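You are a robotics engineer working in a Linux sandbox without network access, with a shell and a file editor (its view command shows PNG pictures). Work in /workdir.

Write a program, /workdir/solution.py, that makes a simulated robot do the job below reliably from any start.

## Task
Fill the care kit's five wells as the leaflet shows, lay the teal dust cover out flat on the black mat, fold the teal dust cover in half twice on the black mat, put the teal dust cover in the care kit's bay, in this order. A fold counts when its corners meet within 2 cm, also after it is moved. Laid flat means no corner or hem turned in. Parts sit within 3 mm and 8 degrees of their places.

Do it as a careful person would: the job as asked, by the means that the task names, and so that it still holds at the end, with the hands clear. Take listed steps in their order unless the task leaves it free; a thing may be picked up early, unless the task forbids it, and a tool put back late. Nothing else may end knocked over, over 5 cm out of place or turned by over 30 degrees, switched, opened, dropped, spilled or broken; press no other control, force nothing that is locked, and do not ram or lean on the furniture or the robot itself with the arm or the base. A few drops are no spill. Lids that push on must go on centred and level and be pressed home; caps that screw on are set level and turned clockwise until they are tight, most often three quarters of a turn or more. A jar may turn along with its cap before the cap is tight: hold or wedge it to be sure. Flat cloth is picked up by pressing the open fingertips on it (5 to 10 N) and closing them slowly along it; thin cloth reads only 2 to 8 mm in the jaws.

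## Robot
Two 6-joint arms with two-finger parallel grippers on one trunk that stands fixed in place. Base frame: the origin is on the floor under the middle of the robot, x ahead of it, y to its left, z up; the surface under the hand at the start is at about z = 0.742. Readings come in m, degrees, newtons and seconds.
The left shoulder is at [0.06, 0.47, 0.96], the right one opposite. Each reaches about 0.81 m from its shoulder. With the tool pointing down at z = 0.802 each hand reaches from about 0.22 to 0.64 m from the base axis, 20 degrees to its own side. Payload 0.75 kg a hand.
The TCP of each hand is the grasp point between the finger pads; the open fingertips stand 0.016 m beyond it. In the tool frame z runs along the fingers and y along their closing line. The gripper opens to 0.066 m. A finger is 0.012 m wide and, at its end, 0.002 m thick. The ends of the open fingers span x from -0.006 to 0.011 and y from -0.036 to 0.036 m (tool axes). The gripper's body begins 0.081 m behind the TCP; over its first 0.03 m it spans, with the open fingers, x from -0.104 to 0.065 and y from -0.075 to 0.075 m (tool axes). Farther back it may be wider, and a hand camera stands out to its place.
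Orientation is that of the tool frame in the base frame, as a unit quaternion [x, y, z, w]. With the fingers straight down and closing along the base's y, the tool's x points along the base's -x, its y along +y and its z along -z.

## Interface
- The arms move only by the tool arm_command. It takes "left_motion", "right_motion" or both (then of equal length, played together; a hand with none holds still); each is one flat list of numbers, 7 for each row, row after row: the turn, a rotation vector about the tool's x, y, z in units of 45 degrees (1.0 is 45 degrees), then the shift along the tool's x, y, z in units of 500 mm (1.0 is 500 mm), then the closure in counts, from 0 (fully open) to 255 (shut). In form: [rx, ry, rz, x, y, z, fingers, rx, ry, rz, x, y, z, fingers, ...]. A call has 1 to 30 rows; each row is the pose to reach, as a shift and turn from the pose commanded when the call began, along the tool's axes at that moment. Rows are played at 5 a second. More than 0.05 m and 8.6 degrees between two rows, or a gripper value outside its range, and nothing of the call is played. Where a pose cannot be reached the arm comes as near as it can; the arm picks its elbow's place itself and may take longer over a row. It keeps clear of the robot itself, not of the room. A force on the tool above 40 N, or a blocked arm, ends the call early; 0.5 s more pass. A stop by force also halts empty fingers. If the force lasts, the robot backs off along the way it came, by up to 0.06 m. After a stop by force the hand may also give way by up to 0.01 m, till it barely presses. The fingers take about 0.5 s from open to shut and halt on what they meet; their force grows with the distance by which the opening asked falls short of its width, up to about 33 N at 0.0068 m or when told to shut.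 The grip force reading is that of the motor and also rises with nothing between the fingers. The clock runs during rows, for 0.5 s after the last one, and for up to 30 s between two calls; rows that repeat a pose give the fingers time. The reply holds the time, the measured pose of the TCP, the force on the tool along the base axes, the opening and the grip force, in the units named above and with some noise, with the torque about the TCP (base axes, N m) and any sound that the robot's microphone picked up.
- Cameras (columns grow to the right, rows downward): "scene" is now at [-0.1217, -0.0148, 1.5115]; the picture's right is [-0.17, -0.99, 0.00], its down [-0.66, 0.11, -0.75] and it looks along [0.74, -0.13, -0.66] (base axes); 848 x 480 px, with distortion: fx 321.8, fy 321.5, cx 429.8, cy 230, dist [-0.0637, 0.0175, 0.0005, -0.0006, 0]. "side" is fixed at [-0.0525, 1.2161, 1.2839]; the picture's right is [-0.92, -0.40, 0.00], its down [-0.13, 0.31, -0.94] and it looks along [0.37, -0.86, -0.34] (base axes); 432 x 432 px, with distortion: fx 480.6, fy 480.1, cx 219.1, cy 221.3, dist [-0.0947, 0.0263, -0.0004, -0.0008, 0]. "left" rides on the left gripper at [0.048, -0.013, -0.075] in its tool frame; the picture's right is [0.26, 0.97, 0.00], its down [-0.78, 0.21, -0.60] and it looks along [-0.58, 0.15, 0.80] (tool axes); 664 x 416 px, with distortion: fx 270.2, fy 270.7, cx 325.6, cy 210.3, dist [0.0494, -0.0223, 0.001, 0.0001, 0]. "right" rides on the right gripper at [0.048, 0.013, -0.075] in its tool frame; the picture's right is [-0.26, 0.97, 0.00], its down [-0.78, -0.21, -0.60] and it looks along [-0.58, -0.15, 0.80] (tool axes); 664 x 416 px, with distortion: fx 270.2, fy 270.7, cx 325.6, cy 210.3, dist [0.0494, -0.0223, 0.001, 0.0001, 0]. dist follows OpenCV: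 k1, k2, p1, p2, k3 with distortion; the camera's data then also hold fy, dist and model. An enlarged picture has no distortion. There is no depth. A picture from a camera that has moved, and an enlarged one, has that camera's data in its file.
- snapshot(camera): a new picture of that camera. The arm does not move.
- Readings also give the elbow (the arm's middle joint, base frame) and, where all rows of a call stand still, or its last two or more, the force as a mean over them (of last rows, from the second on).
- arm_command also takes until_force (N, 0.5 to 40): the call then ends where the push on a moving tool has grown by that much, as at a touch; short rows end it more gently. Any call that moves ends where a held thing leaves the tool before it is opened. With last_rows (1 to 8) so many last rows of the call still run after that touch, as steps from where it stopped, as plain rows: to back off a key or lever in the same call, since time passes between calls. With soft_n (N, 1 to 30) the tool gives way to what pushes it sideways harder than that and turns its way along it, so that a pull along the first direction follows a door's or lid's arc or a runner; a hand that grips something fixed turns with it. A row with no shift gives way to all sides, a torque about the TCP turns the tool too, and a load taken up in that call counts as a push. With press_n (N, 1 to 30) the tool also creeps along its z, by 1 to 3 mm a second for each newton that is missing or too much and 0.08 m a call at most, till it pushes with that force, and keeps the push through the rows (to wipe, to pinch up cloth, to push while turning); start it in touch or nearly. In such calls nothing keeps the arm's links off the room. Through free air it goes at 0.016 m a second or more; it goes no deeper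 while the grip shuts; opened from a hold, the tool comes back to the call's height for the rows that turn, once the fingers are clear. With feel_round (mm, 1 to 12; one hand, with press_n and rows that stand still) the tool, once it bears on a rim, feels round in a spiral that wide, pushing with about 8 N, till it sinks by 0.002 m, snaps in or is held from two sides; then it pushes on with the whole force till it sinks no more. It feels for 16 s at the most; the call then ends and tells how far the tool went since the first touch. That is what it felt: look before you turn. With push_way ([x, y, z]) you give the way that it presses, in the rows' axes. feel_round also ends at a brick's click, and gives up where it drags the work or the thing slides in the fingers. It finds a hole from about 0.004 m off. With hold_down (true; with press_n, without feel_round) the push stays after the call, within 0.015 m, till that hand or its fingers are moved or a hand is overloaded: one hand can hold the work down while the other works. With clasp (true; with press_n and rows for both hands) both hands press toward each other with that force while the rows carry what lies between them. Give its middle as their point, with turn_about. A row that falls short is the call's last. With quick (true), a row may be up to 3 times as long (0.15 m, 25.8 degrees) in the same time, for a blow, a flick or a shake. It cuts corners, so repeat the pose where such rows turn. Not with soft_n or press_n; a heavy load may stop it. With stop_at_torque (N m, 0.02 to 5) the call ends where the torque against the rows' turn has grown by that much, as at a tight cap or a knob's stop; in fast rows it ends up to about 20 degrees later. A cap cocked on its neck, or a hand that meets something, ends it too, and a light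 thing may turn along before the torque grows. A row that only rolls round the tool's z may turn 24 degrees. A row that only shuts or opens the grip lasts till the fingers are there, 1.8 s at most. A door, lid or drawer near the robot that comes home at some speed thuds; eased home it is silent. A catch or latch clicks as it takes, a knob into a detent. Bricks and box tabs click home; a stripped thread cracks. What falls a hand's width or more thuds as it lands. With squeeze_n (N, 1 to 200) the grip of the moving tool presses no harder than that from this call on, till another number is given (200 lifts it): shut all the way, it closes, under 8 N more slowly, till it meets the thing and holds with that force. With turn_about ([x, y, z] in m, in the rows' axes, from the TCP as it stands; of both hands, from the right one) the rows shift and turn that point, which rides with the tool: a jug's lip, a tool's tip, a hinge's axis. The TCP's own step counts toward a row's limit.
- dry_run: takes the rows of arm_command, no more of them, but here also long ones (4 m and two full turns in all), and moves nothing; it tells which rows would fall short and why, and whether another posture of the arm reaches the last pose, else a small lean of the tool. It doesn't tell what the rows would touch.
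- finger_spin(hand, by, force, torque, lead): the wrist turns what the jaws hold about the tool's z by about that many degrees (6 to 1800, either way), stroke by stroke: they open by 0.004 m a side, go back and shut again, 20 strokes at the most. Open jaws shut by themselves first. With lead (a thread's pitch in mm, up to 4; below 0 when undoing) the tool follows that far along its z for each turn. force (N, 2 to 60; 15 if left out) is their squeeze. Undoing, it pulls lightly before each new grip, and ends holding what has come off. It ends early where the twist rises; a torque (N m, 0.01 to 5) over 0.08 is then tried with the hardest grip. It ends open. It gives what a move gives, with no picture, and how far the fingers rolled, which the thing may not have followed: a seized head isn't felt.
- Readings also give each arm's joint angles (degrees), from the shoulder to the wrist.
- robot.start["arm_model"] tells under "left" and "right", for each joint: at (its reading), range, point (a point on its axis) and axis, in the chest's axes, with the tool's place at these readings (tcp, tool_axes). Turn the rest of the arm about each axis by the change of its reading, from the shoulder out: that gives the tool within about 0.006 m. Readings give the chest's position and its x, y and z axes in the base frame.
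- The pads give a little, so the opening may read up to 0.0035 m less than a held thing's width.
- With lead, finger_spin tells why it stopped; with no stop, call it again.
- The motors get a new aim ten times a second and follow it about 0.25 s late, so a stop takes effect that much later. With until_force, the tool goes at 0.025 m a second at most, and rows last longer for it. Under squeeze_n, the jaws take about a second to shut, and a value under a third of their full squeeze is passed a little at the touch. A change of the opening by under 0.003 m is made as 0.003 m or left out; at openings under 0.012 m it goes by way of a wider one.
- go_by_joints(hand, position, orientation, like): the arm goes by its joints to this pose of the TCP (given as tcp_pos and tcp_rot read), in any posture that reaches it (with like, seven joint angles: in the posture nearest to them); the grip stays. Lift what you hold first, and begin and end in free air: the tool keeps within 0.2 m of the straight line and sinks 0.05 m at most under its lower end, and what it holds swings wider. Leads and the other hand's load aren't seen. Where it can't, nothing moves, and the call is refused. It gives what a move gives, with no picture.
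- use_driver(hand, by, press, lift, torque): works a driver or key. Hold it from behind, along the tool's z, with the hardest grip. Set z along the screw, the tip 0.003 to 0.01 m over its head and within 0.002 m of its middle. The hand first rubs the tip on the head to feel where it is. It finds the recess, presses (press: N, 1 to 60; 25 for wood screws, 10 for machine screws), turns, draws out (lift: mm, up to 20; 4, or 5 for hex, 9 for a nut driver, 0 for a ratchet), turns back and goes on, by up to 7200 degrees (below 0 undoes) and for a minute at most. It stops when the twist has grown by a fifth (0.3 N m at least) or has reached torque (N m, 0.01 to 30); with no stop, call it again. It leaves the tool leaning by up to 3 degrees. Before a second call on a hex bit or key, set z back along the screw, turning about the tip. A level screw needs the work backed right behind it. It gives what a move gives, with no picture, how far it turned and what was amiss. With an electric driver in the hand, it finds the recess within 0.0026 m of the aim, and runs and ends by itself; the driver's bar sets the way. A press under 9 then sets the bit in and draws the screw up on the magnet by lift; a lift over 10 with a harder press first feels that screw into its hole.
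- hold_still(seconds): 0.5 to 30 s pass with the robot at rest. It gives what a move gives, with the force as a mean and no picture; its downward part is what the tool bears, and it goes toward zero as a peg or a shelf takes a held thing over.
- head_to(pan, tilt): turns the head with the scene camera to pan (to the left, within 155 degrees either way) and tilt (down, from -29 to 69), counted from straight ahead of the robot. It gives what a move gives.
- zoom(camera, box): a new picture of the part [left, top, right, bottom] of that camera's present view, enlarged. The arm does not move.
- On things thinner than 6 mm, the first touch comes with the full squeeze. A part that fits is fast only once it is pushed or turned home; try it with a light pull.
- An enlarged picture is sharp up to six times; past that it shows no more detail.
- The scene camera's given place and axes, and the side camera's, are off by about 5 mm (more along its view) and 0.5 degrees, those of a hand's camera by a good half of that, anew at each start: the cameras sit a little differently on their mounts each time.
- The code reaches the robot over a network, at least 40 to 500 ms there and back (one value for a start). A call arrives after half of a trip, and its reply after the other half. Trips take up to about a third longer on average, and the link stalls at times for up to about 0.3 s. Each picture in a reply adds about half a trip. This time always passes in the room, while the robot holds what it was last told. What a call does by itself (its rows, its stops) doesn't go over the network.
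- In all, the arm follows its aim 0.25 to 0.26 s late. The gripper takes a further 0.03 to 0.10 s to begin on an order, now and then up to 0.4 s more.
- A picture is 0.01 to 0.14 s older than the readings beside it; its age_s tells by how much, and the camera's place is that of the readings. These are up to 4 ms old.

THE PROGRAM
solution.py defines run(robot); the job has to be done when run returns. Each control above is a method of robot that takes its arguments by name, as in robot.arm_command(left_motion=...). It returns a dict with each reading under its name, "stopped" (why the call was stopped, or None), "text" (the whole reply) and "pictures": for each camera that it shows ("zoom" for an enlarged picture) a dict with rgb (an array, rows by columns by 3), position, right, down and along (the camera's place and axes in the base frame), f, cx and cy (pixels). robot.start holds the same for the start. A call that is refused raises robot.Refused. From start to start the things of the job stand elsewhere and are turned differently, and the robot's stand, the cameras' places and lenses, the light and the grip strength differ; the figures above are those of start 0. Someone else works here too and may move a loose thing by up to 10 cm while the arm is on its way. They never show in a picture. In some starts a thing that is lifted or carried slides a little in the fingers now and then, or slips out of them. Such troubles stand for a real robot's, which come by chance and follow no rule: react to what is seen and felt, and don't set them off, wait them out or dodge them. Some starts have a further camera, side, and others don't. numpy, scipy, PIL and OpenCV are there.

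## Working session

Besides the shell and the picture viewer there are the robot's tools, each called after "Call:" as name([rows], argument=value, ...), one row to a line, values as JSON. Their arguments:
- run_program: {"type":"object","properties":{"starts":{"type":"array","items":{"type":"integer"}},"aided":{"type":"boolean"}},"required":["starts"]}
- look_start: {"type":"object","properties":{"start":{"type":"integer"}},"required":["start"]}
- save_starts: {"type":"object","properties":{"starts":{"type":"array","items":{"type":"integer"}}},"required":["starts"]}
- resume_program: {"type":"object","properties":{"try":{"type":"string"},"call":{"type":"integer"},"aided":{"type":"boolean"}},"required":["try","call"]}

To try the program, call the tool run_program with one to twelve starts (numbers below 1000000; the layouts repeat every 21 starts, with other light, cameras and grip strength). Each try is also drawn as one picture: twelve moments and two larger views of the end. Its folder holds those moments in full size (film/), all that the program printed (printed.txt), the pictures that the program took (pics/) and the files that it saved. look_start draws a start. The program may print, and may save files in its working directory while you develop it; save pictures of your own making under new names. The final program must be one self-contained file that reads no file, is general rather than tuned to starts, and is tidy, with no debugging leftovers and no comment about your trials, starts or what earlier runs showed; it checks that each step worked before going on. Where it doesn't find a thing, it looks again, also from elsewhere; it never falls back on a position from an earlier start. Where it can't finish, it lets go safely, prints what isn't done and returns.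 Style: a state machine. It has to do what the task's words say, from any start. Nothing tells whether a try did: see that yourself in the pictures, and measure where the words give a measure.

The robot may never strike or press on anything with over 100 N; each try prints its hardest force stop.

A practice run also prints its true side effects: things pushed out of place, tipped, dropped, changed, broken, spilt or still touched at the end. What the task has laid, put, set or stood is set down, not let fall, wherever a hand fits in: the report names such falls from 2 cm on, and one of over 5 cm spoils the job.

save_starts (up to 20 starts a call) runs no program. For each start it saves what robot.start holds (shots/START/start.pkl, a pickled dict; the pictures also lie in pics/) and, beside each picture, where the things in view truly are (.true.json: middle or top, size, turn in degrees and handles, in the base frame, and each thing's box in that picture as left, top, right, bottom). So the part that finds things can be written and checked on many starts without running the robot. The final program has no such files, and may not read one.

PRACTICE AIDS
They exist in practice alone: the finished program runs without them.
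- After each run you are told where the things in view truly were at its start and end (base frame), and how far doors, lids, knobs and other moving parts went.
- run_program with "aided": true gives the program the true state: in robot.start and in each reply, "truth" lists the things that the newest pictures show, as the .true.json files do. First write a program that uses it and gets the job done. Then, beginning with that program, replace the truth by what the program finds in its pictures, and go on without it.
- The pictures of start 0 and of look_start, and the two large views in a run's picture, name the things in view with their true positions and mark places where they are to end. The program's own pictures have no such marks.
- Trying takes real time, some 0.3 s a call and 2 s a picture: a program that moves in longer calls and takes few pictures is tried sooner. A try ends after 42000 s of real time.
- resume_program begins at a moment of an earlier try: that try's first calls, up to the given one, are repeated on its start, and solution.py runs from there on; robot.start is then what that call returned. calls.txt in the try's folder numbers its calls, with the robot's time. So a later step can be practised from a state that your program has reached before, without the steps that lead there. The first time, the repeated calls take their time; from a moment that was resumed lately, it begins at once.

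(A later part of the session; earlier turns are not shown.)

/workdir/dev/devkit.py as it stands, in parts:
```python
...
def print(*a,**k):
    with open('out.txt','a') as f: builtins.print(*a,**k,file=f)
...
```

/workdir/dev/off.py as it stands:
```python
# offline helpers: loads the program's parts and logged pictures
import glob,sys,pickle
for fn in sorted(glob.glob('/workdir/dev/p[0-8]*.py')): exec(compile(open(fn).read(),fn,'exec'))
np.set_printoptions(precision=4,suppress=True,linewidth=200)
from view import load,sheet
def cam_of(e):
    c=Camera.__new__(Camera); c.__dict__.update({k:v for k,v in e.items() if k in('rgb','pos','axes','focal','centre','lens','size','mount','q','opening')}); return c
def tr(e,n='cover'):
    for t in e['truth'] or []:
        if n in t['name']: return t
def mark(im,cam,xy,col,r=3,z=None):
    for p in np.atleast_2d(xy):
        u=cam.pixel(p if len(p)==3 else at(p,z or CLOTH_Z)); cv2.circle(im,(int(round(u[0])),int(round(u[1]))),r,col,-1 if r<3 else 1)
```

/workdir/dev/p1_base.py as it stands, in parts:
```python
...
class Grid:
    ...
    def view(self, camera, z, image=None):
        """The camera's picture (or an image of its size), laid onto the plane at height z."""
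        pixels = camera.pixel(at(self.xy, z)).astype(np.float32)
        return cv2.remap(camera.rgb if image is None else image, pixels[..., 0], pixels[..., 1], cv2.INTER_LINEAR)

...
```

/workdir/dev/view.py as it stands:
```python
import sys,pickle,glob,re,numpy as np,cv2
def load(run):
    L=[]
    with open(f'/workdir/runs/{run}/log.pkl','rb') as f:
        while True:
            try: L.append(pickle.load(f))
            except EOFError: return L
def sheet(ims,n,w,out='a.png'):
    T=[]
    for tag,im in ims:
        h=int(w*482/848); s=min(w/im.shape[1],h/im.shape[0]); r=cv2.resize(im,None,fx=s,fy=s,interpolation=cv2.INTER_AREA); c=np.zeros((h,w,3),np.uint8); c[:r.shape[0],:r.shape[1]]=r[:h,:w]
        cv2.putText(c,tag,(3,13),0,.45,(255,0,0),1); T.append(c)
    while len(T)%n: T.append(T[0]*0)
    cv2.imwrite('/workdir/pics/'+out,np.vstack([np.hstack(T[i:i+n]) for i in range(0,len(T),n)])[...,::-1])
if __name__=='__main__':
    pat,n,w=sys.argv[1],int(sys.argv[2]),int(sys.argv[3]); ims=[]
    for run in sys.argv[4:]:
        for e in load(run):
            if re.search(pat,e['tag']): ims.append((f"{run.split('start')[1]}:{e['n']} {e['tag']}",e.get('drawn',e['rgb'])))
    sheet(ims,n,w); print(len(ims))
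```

```bash
cd /workdir; R=$(ls runs | tail -1); cat runs/$R/out.txt | cut -c1-220; python3 dev/view.py '.' 5 400 $R
```

```text
resumed from (np.float64(0.0027000000000002044), '/workdir/runs/012_start3/ckpt_82.pkl')
SEE flat 84 open 0.97 top 0.758 [[0.596, 0.156, 0.743], [0.296, 0.138, 0.754], [0.334, -0.293, 0.748], [0.636, -0.273, 0.758]] sides [0.301 0.433 0.303 0.431] diag [0.52  0.533] area 0.1341
  PINCH left cost 0.31 [0.4484 0.1348] w 0.060 az -85 tilt 0 (1, 1) 0
  PINCH right cost 0.76 [ 0.4897 -0.2699] w 0.060 az 95 tilt 0 (1, 1) 0
  down off [ 0.   0.7 -1.4] n86 t183.6 l tip [0.4484 0.1356 0.7416]  F [-3.8  4.5  9.3] w 0.0591 bank -0.10 tilt 0.12
  down off [0.  0.1 0.2] n87 t183.6 r tip [ 0.4898 -0.2698  0.7432]  F [ 2.1  1.  11.4] w 0.0603 bank -0.12 tilt -0.05
  shut off [-0.7 -0.6 -1.1] n89 t192.8 l tip [0.4477 0.1342 0.7419]  F [ 5.8 -6.9  0.6] w 0.009 bank 0.09 tilt -0.06
  shut off [-0.5  0.1  0.7] n89 t192.8 r tip [ 0.4892 -0.2698  0.7437]  F [-4.6 -2.3  1.9] w 0.0023 bank 0.15 tilt 0.05
  lift off [ 0.1 -0.8  0.4] n91 t195.1 l tip [0.4485 0.134  0.7784]  F [-0.4 -0.1 -8.2] w 0.0087 bank -0.04 tilt -0.17
  lift off [ 0.2  0.  -0.7] n92 t195.1 r tip [ 0.4898 -0.2699  0.7774]  F [-3.5 -1.6 -7.5] w 0.0023 bank 0.22 tilt 0.17
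held ['left', 'right']
hung open 0.11 top 0.926 [[0.434, 0.17, 0.769], [0.429, 0.178, 0.787], [0.27, -0.226, 0.768], [0.299, -0.241, 0.777]] sides [0.02  0.435 0.034 0.433] diag [0.429 0.439]
laid open 0.47 top 0.768 [[0.436, 0.167, 0.744], [0.448, 0.168, 0.763], [0.274, -0.228, 0.757], [0.304, -0.24, 0.743]] sides [0.022 0.433 0.035 0.428] diag [0.427 0.433]
swept open 0.48 top 0.764 [[0.438, 0.167, 0.744], [0.462, 0.167, 0.756], [0.275, -0.225, 0.758], [0.304, -0.24, 0.743]] sides [0.027 0.434 0.036 0.428] diag [0.425 0.437]
SEE fold1 105 open 0.48 top 0.764 [[0.438, 0.167, 0.744], [0.462, 0.167, 0.756], [0.275, -0.225, 0.758], [0.304, -0.24, 0.743]] sides [0.027 0.434 0.036 0.428] diag [0.425 0.437] area 0.0644
== CKPT 105
SEE strip 106 open 0.48 top 0.764 [[0.438, 0.167, 0.744], [0.462, 0.167, 0.756], [0.275, -0.225, 0.758], [0.304, -0.24, 0.743]] sides [0.027 0.434 0.036 0.428] diag [0.425 0.437] area 0.0644
strip [ 0.4331 -0.0592] [0.3848 0.923 ] 0.44687557220458984 0.16560226678848267 O [array([ 0.4799, -0.1155]), array([ 0.5053, -0.0611])] M [array([ 0.3441, -0.0589]), array([ 0.3736, -0.0063])]
dragged n110 t229.3 l tip [ 0.3889 -0.0467  0.746 ] err [-1.3 -1.1 -1.8] [ 0.1  0.1 -0.1] dq [ 0.15  0.3  -0.28  0.18  0.1  -0.13] F [-8.3 17.1  7.5] w 0.0589 bank 0.04 tilt -33.86
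open 0.48 top 0.764 [[0.438, 0.166, 0.743], [0.46, 0.166, 0.755], [0.276, -0.224, 0.759], [0.304, -0.24, 0.743]] sides [0.025 0.431 0.036 0.428] diag [0.423 0.435]
SEE strip2 115 open 0.48 top 0.764 [[0.438, 0.166, 0.743], [0.46, 0.166, 0.755], [0.276, -0.224, 0.759], [0.304, -0.24, 0.743]] sides [0.025 0.431 0.036 0.428] diag [0.423 0.435] area 0.0645
strip [ 0.433  -0.0599] [0.3827 0.9239] 0.44562825560569763 0.16620709002017975 O [array([ 0.4798, -0.1156]), array([ 0.5056, -0.0613])] M [array([ 0.3475, -0.0608]), array([ 0.3728, -0.0063])]
== CKPT 115
  PINCH left cost 1.43 [ 0.3666 -0.0362] w 0.060 az -25 tilt 28 (1, 1) 0
  PINCH right cost 1.17 [ 0.4881 -0.0865] w 0.060 az -25 tilt 0 (2, 2) 0
  down off [ 0.1 -0.7  0.8] n117 t247.0 l tip [ 0.3668 -0.037   0.7461]  F [-2.5  2.3 10.4] w 0.0591 bank -0.17 tilt -28.11
  down off [-0.1  1.2 -1.5] n118 t247.0 r tip [ 0.4881 -0.0853  0.7435]  F [-1.  -0.3  9. ] w 0.0587 bank 0.17 tilt -0.11
  shut off [-1.3 -0.2  0.9] n120 t257.9 l tip [ 0.3654 -0.0365  0.7463]  F [-1.7  2.9  1.9] w 0.0021 bank -0.03 tilt -27.95
  shut off [-0.4  0.2  1.5] n120 t257.9 r tip [ 0.4876 -0.0864  0.7465]  F [-1.6 -1.2  3.1] w 0.0067 bank -0.18 tilt 0.15
  lift off [-0.9 -1.1  1.7] n122 t260.3 l tip [ 0.3658 -0.0374  0.7821]  F [ 2.5 -5.3 -8.3] w 0.0021 bank -0.09 tilt -28.11
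  lift off [0.1 0.1 0.9] n123 t260.3 r tip [ 0.4882 -0.0865  0.7809]  F [ 5.6  3.8 -7.6] w 0.0018 bank -0.08 tilt 0.00
held ['left', 'right'] open 0.45 top 0.797 [[0.437, 0.161, 0.743], [0.449, 0.147, 0.752], [0.278, -0.196, 0.756], [0.302, -0.239, 0.743]] sides [0.021 0.383 0.051 0.422] diag [0.391 0.413]
hung2 open 0.11 top 0.989 [[0.467, -0.018, 0.743], [0.398, -0.01, 0.762], [0.36, -0.013, 0.789], [0.408, -0.12, 0.743]] sides [0.072 0.047 0.126 0.118] diag [0.117 0.112]
hung3 open 0.11 top 0.993 [[0.375, -0.078, 0.743], [0.356, 0.046, 0.765], [0.32, 0.09, 0.793], [0.347, -0.073, 0.743]] sides [0.127 0.063 0.173 0.028] diag [0.184 0.121]
laid open 0.27 top 0.789 [[0.377, -0.08, 0.743], [0.347, 0.043, 0.743], [0.34, 0.084, 0.743], [0.348, -0.072, 0.743]] sides [0.127 0.042 0.156 0.03 ] diag [0.168 0.115]
swept open 0.28 top 0.787 [[0.377, -0.08, 0.743], [0.347, 0.043, 0.743], [0.34, 0.084, 0.743], [0.348, -0.072, 0.743]] sides [0.127 0.042 0.156 0.03 ] diag [0.168 0.115]
SEE fold2 137 open 0.28 top 0.787 [[0.377, -0.08, 0.743], [0.347, 0.043, 0.743], [0.34, 0.084, 0.743], [0.348, -0.072, 0.743]] sides [0.127 0.042 0.156 0.03 ] diag [0.168 0.115] area 0.0375
== CKPT 137
691.0560994148254
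23
```

View /workdir/pics/a.png

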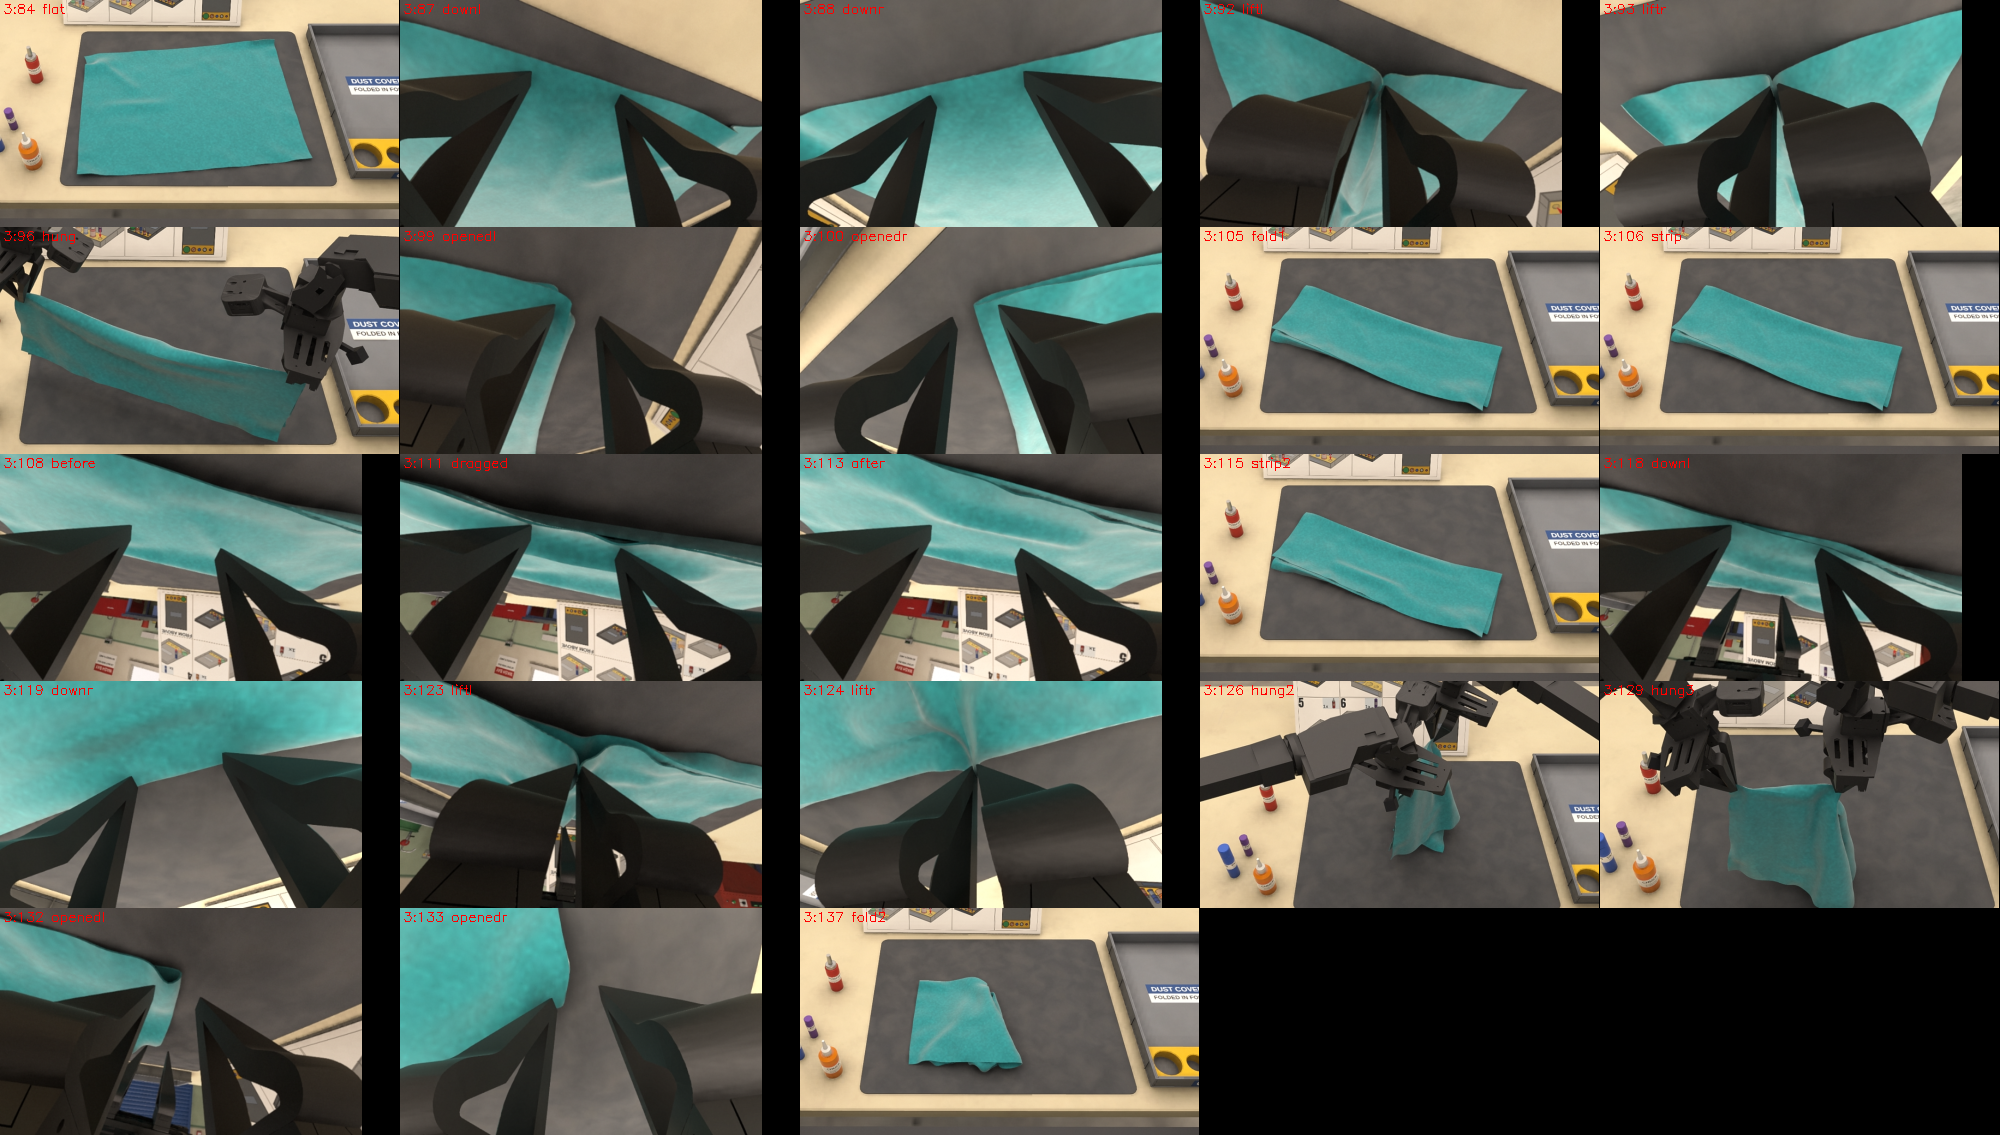

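```bash
ls /workdir/runs | tail -3
```

```text
022_start3
023_start3
024_start3
```

```bash
cd /workdir/dev; cat > t.py <<'EOF'
from off import *
import view
L=view.load('024_start3'); ims=[]
for e in L:
    if e['n'] in(96,99,100,105,92,108): 
        im=e['rgb'].copy(); c=cam_of(e); t=tr(e)
        if t and e['n'] in (96,105): mark(im,c,np.array(t['own_corners']),(255,0,0),2)
        ims.append((e['tag'],im))
view.sheet(ims,2,960)
EOF
python3 t.py
```

```text
(no output)
```

View /workdir/pics/a.png

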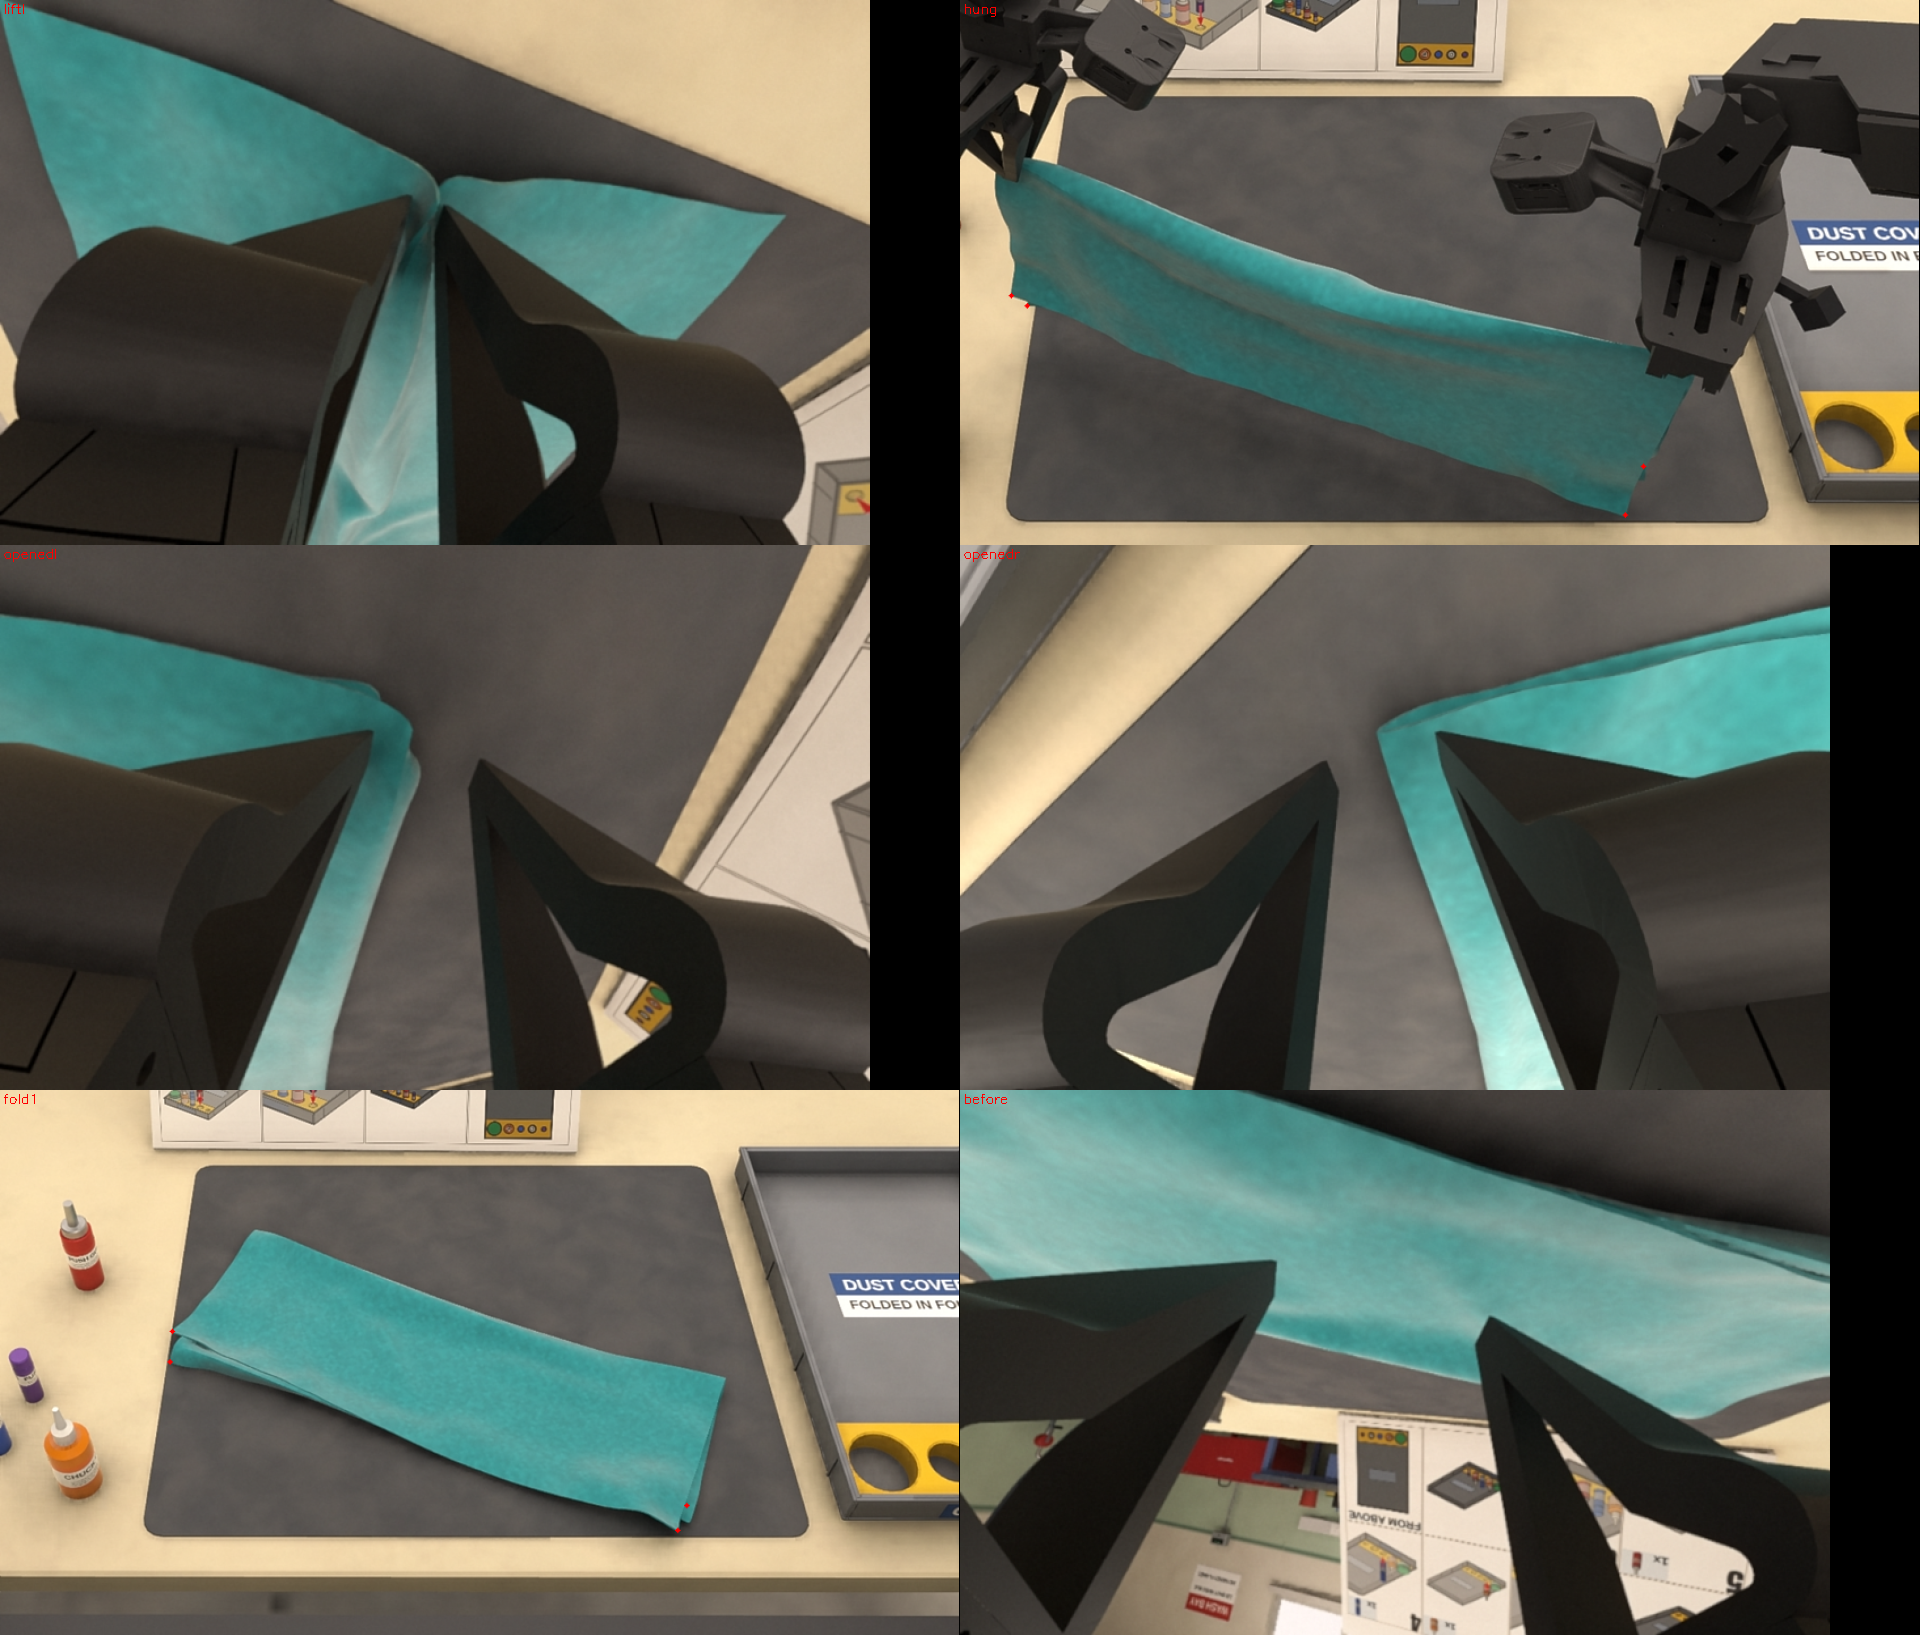

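```bash
cd /workdir/dev
cat p3_survey.py; cat > t.py <<'EOF'
from off import *
import view,json
L=view.load('019_start3'); ims=[(e['tag'],e['rgb']) for e in L if e['tag'] in('bay',)]
for n in (0,5,12):
    s=pickle.load(open(f'/workdir/shots/{n}/start.pkl','rb')); ims.append((str(n),s['pictures']['scene']['rgb']))
view.sheet(ims,2,960)
for n in range(21):
    T={}
    for fn in glob.glob(f'/workdir/shots/{n}/**/*.true.json',recursive=True):
        d=json.load(open(fn)); d=d if isinstance(d,list) else d.get('things',d)
        for t in d: T[t['name']]=t
    if n==0:
        for t in T.values(): print(t)
    print(n,*['%s(%.3f,%.3f)'%(k.split()[-1],*(t.get('middle') or t.get('top'))[:2]) for k,t in sorted(T.items()) if k.split()[-1] not in('cover','bay')])
EOF
python3 t.py
```

```text
# ---------------------------------------------------------------- the mat, and calibration against it

class Mat:
    """The black mat: its middle and turn fix the frame in which all else is measured."""

    def __init__(self, centre, turn):
        self.centre, self.turn = np.array(centre, float), turn
        self.axes = np.array([way(turn), way(turn + 90)])

    def place(self, local):
        return self.centre + np.asarray(local, float) @ self.axes

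    def local(self, xy):
        return (np.asarray(xy, float)[..., :2] - self.centre) @ self.axes.T

    def outline(self, grow=0.0):
        return self.place((MAT_HALF + grow) * [[-1, -1], [1, -1], [1, 1], [-1, 1]])

    def rim(self, step=0.012):
        """Points along the straight parts of the edges, and the outward way at each."""
        points, outward = [], []
        for axis, sign in itertools.product((0, 1), (-1, 1)):
            reach = MAT_HALF[1 - axis] - 0.025
            for along in np.arange(-reach, reach, step):
                points.append(np.roll([sign * MAT_HALF[axis], along], axis))
                outward.append(np.roll([sign, 0], axis))
        return at(self.place(points), MAT_Z), at(np.array(outward) @ self.axes, 0.0)


def finger_shade(camera, margin=0.004):
    """Mask of the pixels of a hand camera's picture that its own fingers may cover."""
    arm_axes = camera.axes @ camera.mount[0].T
    arm_pos = camera.pos - arm_axes @ camera.mount[1]
    mask = np.zeros(camera.rgb.shape[:2], np.uint8)
    for side in (-1, 1):
        for near, far in zip(np.linspace(0.016 + margin, -0.055, 9), np.linspace(0.016 + margin, -0.055, 9)[1:]):
            corners = [[0.003 + sx * (0.006 + margin + 0.25 * (0.016 - z)),
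                        side * (camera.opening / 2 + (0.003 + margin + 0.45 * (0.016 - z) if outer else -margin)), z]
                       for z in (near, far) for sx in (-1, 1) for outer in (0, 1)]
            pixels = np.clip(camera.pixel(arm_pos + np.array(corners) @ arm_axes.T), -2000, 2000)
            cv2.fillConvexPoly(mask, cv2.convexHull(pixels.astype(np.int32)), 1)
    return mask > 0


def brightness(camera):
    """The picture's brightness, as a share of the table's; pixels behind the fingers are NaN."""
    value = cv2.GaussianBlur(camera.light().mean(2), (0, 0), 0.6)
    if hasattr(camera, "mount"):
        value[finger_shade(camera)] = np.nan
    return value / np.nanpercentile(value, 95)


def find_rim(camera, value, points, outward, reach):
    """Where the step from dark mat to light table lies near each rim point: (point numbers, pixels)."""
    pixels = camera.pixel(points)
    across = unit(normal_of(camera.pixel(points + 0.001 * cross(outward, UP)) - pixels))
    across *= np.sign(((camera.pixel(points + 0.001 * outward) - pixels) * across).sum(1))[:, None]
    steps = np.arange(-reach - 3, reach + 3.01, 0.5)
    profiles = sample(value, pixels[:, None] + steps[:, None] * across[:, None])
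    inside, outside = profiles[:, :-12], profiles[:, 12:]
    with np.errstate(invalid="ignore"):
        rise = np.where((inside < 0.3) & (outside > 0.4) & (outside > 3 * inside), outside - inside, 0.0)
    numbers, found = [], []
    for i in np.flatnonzero((rise.max(1) > 0) & camera.shows(points, -reach)):
        k = int(np.argmax(rise[i] > 0.8 * rise[i].max()))
        k += int(np.argmax(rise[i, k:k + 6]))
        part = profiles[i, k:k + 13]
        if np.isnan(part).any():
            continue
        middle = (part[0] + part[-1]) / 2
        j = int(np.argmax(part > middle))
        numbers.append(i)
        found.append(pixels[i] + across[i] * (steps[k + j - 1] + 0.5 * (middle - part[j - 1]) / (part[j] - part[j - 1])))
    return np.array(numbers, int), np.array(found).reshape(-1, 2)


def rim_misfit(axes, pos, points, outward, rays):
    """Angles by which the rays, given in the camera's axes, miss the mat's edges."""
    faces_camera = ((pos - points) * outward).sum(1) > 0
    edge = points - np.outer(faces_camera, UP) * (MAT_Z - TABLE_Z)
    return (unit(cross(edge - pos, cross(outward, UP))) * (rays @ axes.T)).sum(1)


def find_mat(camera):
    """The dark rectangle of the mat's size with light table all round it, or None."""
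    grid = Grid([0.1, -0.9], [1.0, 0.9], 0.004)
    plan = grid.view(camera, MAT_Z, camera.light().mean(2))
    plan = np.clip(plan / np.percentile(plan, 90), 0, 1)
    best = 0.3, None
    for turn in range(-24, 25, 2):
        probe, patch = Mat([0, 0], turn), Grid([-0.3, -0.34], [0.302, 0.342], grid.cell)
        inner = patch.fill(probe.outline(-0.004)) & ~patch.fill(probe.outline(-0.03))
        outer = patch.fill(probe.outline(0.016)) & ~patch.fill(probe.outline(0.004))
        score = cv2.filter2D(plan, -1, (outer / outer.sum() - inner / inner.sum()).astype(np.float32),
                             borderType=cv2.BORDER_CONSTANT)
        if score.max() > best[0]:
            best = score.max(), Mat(grid.place(np.unravel_index(score.argmax(), score.shape)), turn)
    return best[1]


def fit_head(camera, mat):
    """Height, pitch and roll of the head camera and the mat's place, from the mat's edges: (camera, mat) or None."""
    def state(x):
        return camera.placed(rot([x[0], x[1], 0]) @ camera.axes, camera.pos + x[2] * UP), Mat(x[3:5], x[5])

    def misfit(x):
        seen, guess = state(x)
        points, outward = guess.rim(0.005)
        return rim_misfit(seen.axes, seen.pos, points[numbers], outward[numbers], rays) * camera.focal[0]

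    value, x = brightness(camera), np.r_[0, 0, 0, mat.centre, mat.turn]
    for reach, scale in ((30, 3.0), (8, 1.0), (3, 0.3)):
        seen, guess = state(x)
        numbers, pixels = find_rim(seen, value, *guess.rim(0.005), reach)
        if len(numbers) < 180:
            return None
        rays = camera.local_ray(pixels)
        result = least_squares(misfit, x, loss="cauchy", f_scale=scale, x_scale=[0.01] * 5 + [1])
        x = result.x
    return state(x) if np.median(abs(result.fun)) < 0.4 and abs(x[2]) < 0.03 else None


def lookouts(arm, mat, count, seed):
    """Varied poses over the mat from which the hand camera sees much of its rim, in a short order."""
    random, points = np.random.default_rng(seed), mat.rim(0.03)[0]
    mount = np.array([[0.26, 0.97, 0], [-0.78, 0.21, -0.6], [-0.58, 0.15, 0.8]]).T
    mount = mount * np.outer([1, SIDE[arm.name], 1], [SIDE[arm.name], 1, 1])
    options = []
    while len(options) < 12 * count:
        pos = np.array([random.uniform(0.24, 0.46), mat.centre[1] + random.uniform(-0.3, 0.3), random.uniform(0.92, 1.1)])
        axes = attitude(arm.bearing(pos), random.uniform(-12, 35), random.uniform(-22, 22))
        axes = axes @ rot(UP * math.radians(random.uniform(-70, 70)))
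        local = (points - pos - axes @ [0.048, 0, -0.075]) @ axes @ mount
        seen = (abs(local[:, 0]) < 1.1 * local[:, 2]) & (local[:, 1] > -0.72 * local[:, 2]) & (local[:, 1] < 0.3 * local[:, 2])
        if seen.mean() > 0.25 and 0.3 < arm.stretch(pos, axes) < 0.585 and SIDE[arm.name] * pos[1] > -0.1:
            q = arm.posture(pos, axes)
            if q is not None:
                options.append((q, (pos, axes)))
    spread = np.array([q for q, _ in options])
    spread = (spread - spread.mean(0)) / spread.std(0)
    chosen = [int(length(spread).argmax())]
    while len(chosen) < count:
        chosen.append(int(length(spread[:, None] - spread[chosen]).min(1).argmax()))
    tour, q = [], arm.q
    while chosen:
        nearest = min(chosen, key=lambda i: abs(options[i][0] - q).max())
        chosen.remove(nearest)
        q = options[nearest][0]
        tour.append(options[nearest])
    return tour


def fit_arm(arm, mat, cameras):
    """Sets the arm's fit so that the mat's edges fall right in all these pictures; returns the misfit in pixels."""
    points, outward = mat.rim()
    values = [brightness(camera) for camera in cameras]

    def misfit(fit):
        parts = [rim_misfit(*arm.camera_pose(camera.q, camera.mount, fit), points[numbers], outward[numbers], rays)
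                 * camera.focal[0] for camera, numbers, rays in sights]
        return np.concatenate(parts)

    def weighted(fit):
        miss = misfit(fit)
        robust = np.sign(miss) * scale * np.sqrt(np.log1p((miss / scale) ** 2))
        return np.r_[robust, 0.5 * scale * (fit - arm.FIT_MEAN) / arm.FIT_SPREAD]

    fit = arm.FIT_MEAN.copy()
    for reach, scale in ((40, 8.0), (20, 3.0), (8, 1.0), (3, 0.4)):
        sights = []
        for camera, value in zip(cameras, values):
            numbers, pixels = find_rim(camera.placed(*arm.camera_pose(camera.q, camera.mount, fit)), value,
                                       points, outward, reach)
            sights.append((camera, numbers, camera.local_ray(pixels)))
        if sum(len(numbers) for _, numbers, _ in sights) < 20 * len(cameras):
            return math.inf
        fit = least_squares(weighted, fit, x_scale=arm.FIT_SPREAD, max_nfev=10, ftol=1e-4).x
    arm.fit = fit
    return float(np.percentile(abs(misfit(fit)), 75))

{'name': 'small grease tub', 'centre': [0.309, 0.429, 0.764], 'size': [0.049, 0.049, 0.048], 'yaw': 64.0, 'tilt': 0, 'foot_top_z': [0.74, 0.788], 'box': [347, 1, 395, 54]}
{'name': 'oil dropper bottle', 'centre': [0.455, 0.404, 0.789], 'size': [0.033, 0.033, 0.098], 'yaw': -153.0, 'tilt': 0, 'foot_top_z': [0.74, 0.838], 'box': [308, 121, 332, 161]}
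{'name': 'spare tap tube', 'centre': [0.472, 0.466, 0.784], 'size': [0.021, 0.021, 0.088], 'yaw': -106.0, 'tilt': 0, 'foot_top_z': [0.74, 0.828], 'box': [347, 144, 369, 182]}
{'name': 'push grease gun', 'centre': [0.605, 0.455, 0.789], 'size': [0.027, 0.027, 0.098], 'yaw': 47.0, 'tilt': 0, 'foot_top_z': [0.74, 0.838], 'box': [319, 205, 335, 248]}
{'name': 'fuse vial', 'centre': [0.557, 0.459, 0.768], 'size': [0.016, 0.016, 0.056], 'yaw': -100.0, 'tilt': 0, 'foot_top_z': [0.74, 0.796], 'box': [330, 187, 342, 212]}
{'name': 'teal dust cover', 'centre': [0.506, 0.051, 0.767], 'corners': [[0.596, 0.101, 0.752], [0.361, 0.024, 0.743], [0.4, -0.043, 0.747], [0.612, 0.043, 0.744]], 'top_z': 0.813, 'own_corners': [[0.529, 0.1, 0.743], [0.612, 0.043, 0.744], [0.464, 0.088, 0.779], [0.361, 0.024, 0.743]], 'lies_open': 0.18, 'box': [-23, -9, 113, 134]}
{'name': 'black mat', 'top': [0.48, 0.12, 0.742], 'size': [0.496, 0.396], 'yaw': -90.0}
{'name': "care kit's bay", 'top': [0.515, -0.275, 0.744], 'size': [0.228, 0.298], 'yaw': -90.0}
{'name': 'care kit case', 'centre': [0.482, -0.275, 0.757], 'size': [0.24, 0.376, 0.034], 'yaw': -90.0, 'tilt': 0, 'foot_top_z': [0.74, 0.774]}Traceback (most recent call last):
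  File "/workdir/dev/t.py", line 14, in <module>
    print(n,*['%s(%.3f,%.3f)'%(k.split()[-1],*(t.get('middle') or t.get('top'))[:2]) for k,t in sorted(T.items()) if k.split()[-1] not in('cover','bay')])
                                              ~~~~~~~~~~~~~~~~~~~~~~~~~~~~~~~~~^^^^
TypeError: 'NoneType' object is not subscriptable
```

```bash
cd /workdir/dev; sed -i "s/t.get('middle')/t.get('centre')/" t.py; python3 t.py | tail -21 | cut -c1-220
```

```text
0 mat(0.480,0.120) case(0.482,-0.275) vial(0.557,0.459) bottle(0.455,0.404) gun(0.605,0.455) tub(0.309,0.429) tube(0.472,0.466)
1 mat(0.480,0.070) case(0.482,-0.325) vial(0.573,0.502) bottle(0.507,0.396) gun(0.388,0.386) tub(0.551,0.331) tube(0.313,0.494)
2 mat(0.480,-0.180) case(0.482,-0.575) leaflet(0.801,-0.129) vial(0.549,0.128) bottle(0.376,0.255) gun(0.469,0.330) tub(0.314,0.096) tube(0.378,0.164)
3 mat(0.480,-0.080) vial(0.407,0.275) bottle(0.327,0.223) gun(0.532,0.251) tub(0.440,0.466) tube(0.359,0.294)
4 mat(0.480,-0.080) vial(0.628,0.201) bottle(0.356,0.219) gun(0.501,0.252) tub(0.618,0.352) tube(0.398,0.281)
5 mat(0.480,-0.080) case(0.482,-0.475) vial(0.290,0.202) bottle(0.341,0.247) gun(0.429,0.191) tub(0.421,0.277) tube(0.401,0.357)
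6 mat(0.480,0.120) case(0.482,-0.275) vial(0.319,0.467) bottle(0.375,0.445) gun(0.523,0.556) tub(0.476,0.448) tube(0.349,0.532)
7 mat(0.480,-0.080) vial(0.497,0.240) bottle(0.414,0.217) gun(0.313,0.410) tub(0.591,0.244) tube(0.351,0.285)
8 mat(0.480,0.120) case(0.482,-0.275) vial(0.553,0.512) bottle(0.527,0.607) gun(0.630,0.427) tub(0.520,0.424) tube(0.408,0.506)
9 mat(0.480,0.120) case(0.482,-0.275) vial(0.580,0.452) bottle(0.638,0.433) gun(0.297,0.509) tub(0.562,0.521) tube(0.364,0.471)
10 mat(0.480,-0.080) case(0.482,-0.475) vial(0.300,0.203) bottle(0.548,0.208) gun(0.402,0.249) tub(0.395,0.421) tube(0.321,0.266)
11 mat(0.480,-0.080) vial(0.359,0.369) bottle(0.485,0.231) gun(0.511,0.304) tub(0.707,0.328) tube(0.289,0.318)
12 mat(0.480,-0.080) case(0.482,-0.475) vial(0.444,0.296) bottle(0.426,0.233) gun(0.641,0.233) tub(0.497,0.286) tube(0.369,0.347)
13 mat(0.480,0.120) case(0.482,-0.275) vial(0.546,0.397) bottle(0.595,0.437) gun(0.296,0.527) tub(0.448,0.451) tube(0.376,0.465)
14 mat(0.480,-0.080) case(0.482,-0.475) vial(0.558,0.312) bottle(0.665,0.220) gun(0.539,0.243) tub(0.394,0.257) tube(0.486,0.221)
15 mat(0.480,0.120) case(0.482,-0.275) vial(0.472,0.428) bottle(0.580,0.491) gun(0.324,0.458) tub(0.478,0.512) tube(0.395,0.416)
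16 mat(0.480,-0.080) vial(0.569,0.323) bottle(0.547,0.224) gun(0.285,0.300) tub(0.400,0.208) tube(0.307,0.225)
17 mat(0.480,0.120) case(0.482,-0.275) vial(0.334,0.512) bottle(0.636,0.515) gun(0.407,0.440) tub(0.457,0.537) tube(0.375,0.553)
18 mat(0.480,-0.080) vial(0.531,0.295) bottle(0.293,0.340) gun(0.478,0.373) tub(0.430,0.265) tube(0.368,0.293)
19 mat(0.480,0.120) case(0.482,-0.275) vial(0.341,0.549) bottle(0.554,0.470) gun(0.296,0.484) tub(0.446,0.438) tube(0.388,0.504)
20 mat(0.480,-0.080) vial(0.289,0.202) bottle(0.635,0.226) gun(0.296,0.430) tub(0.364,0.237) tube(0.449,0.205)
```

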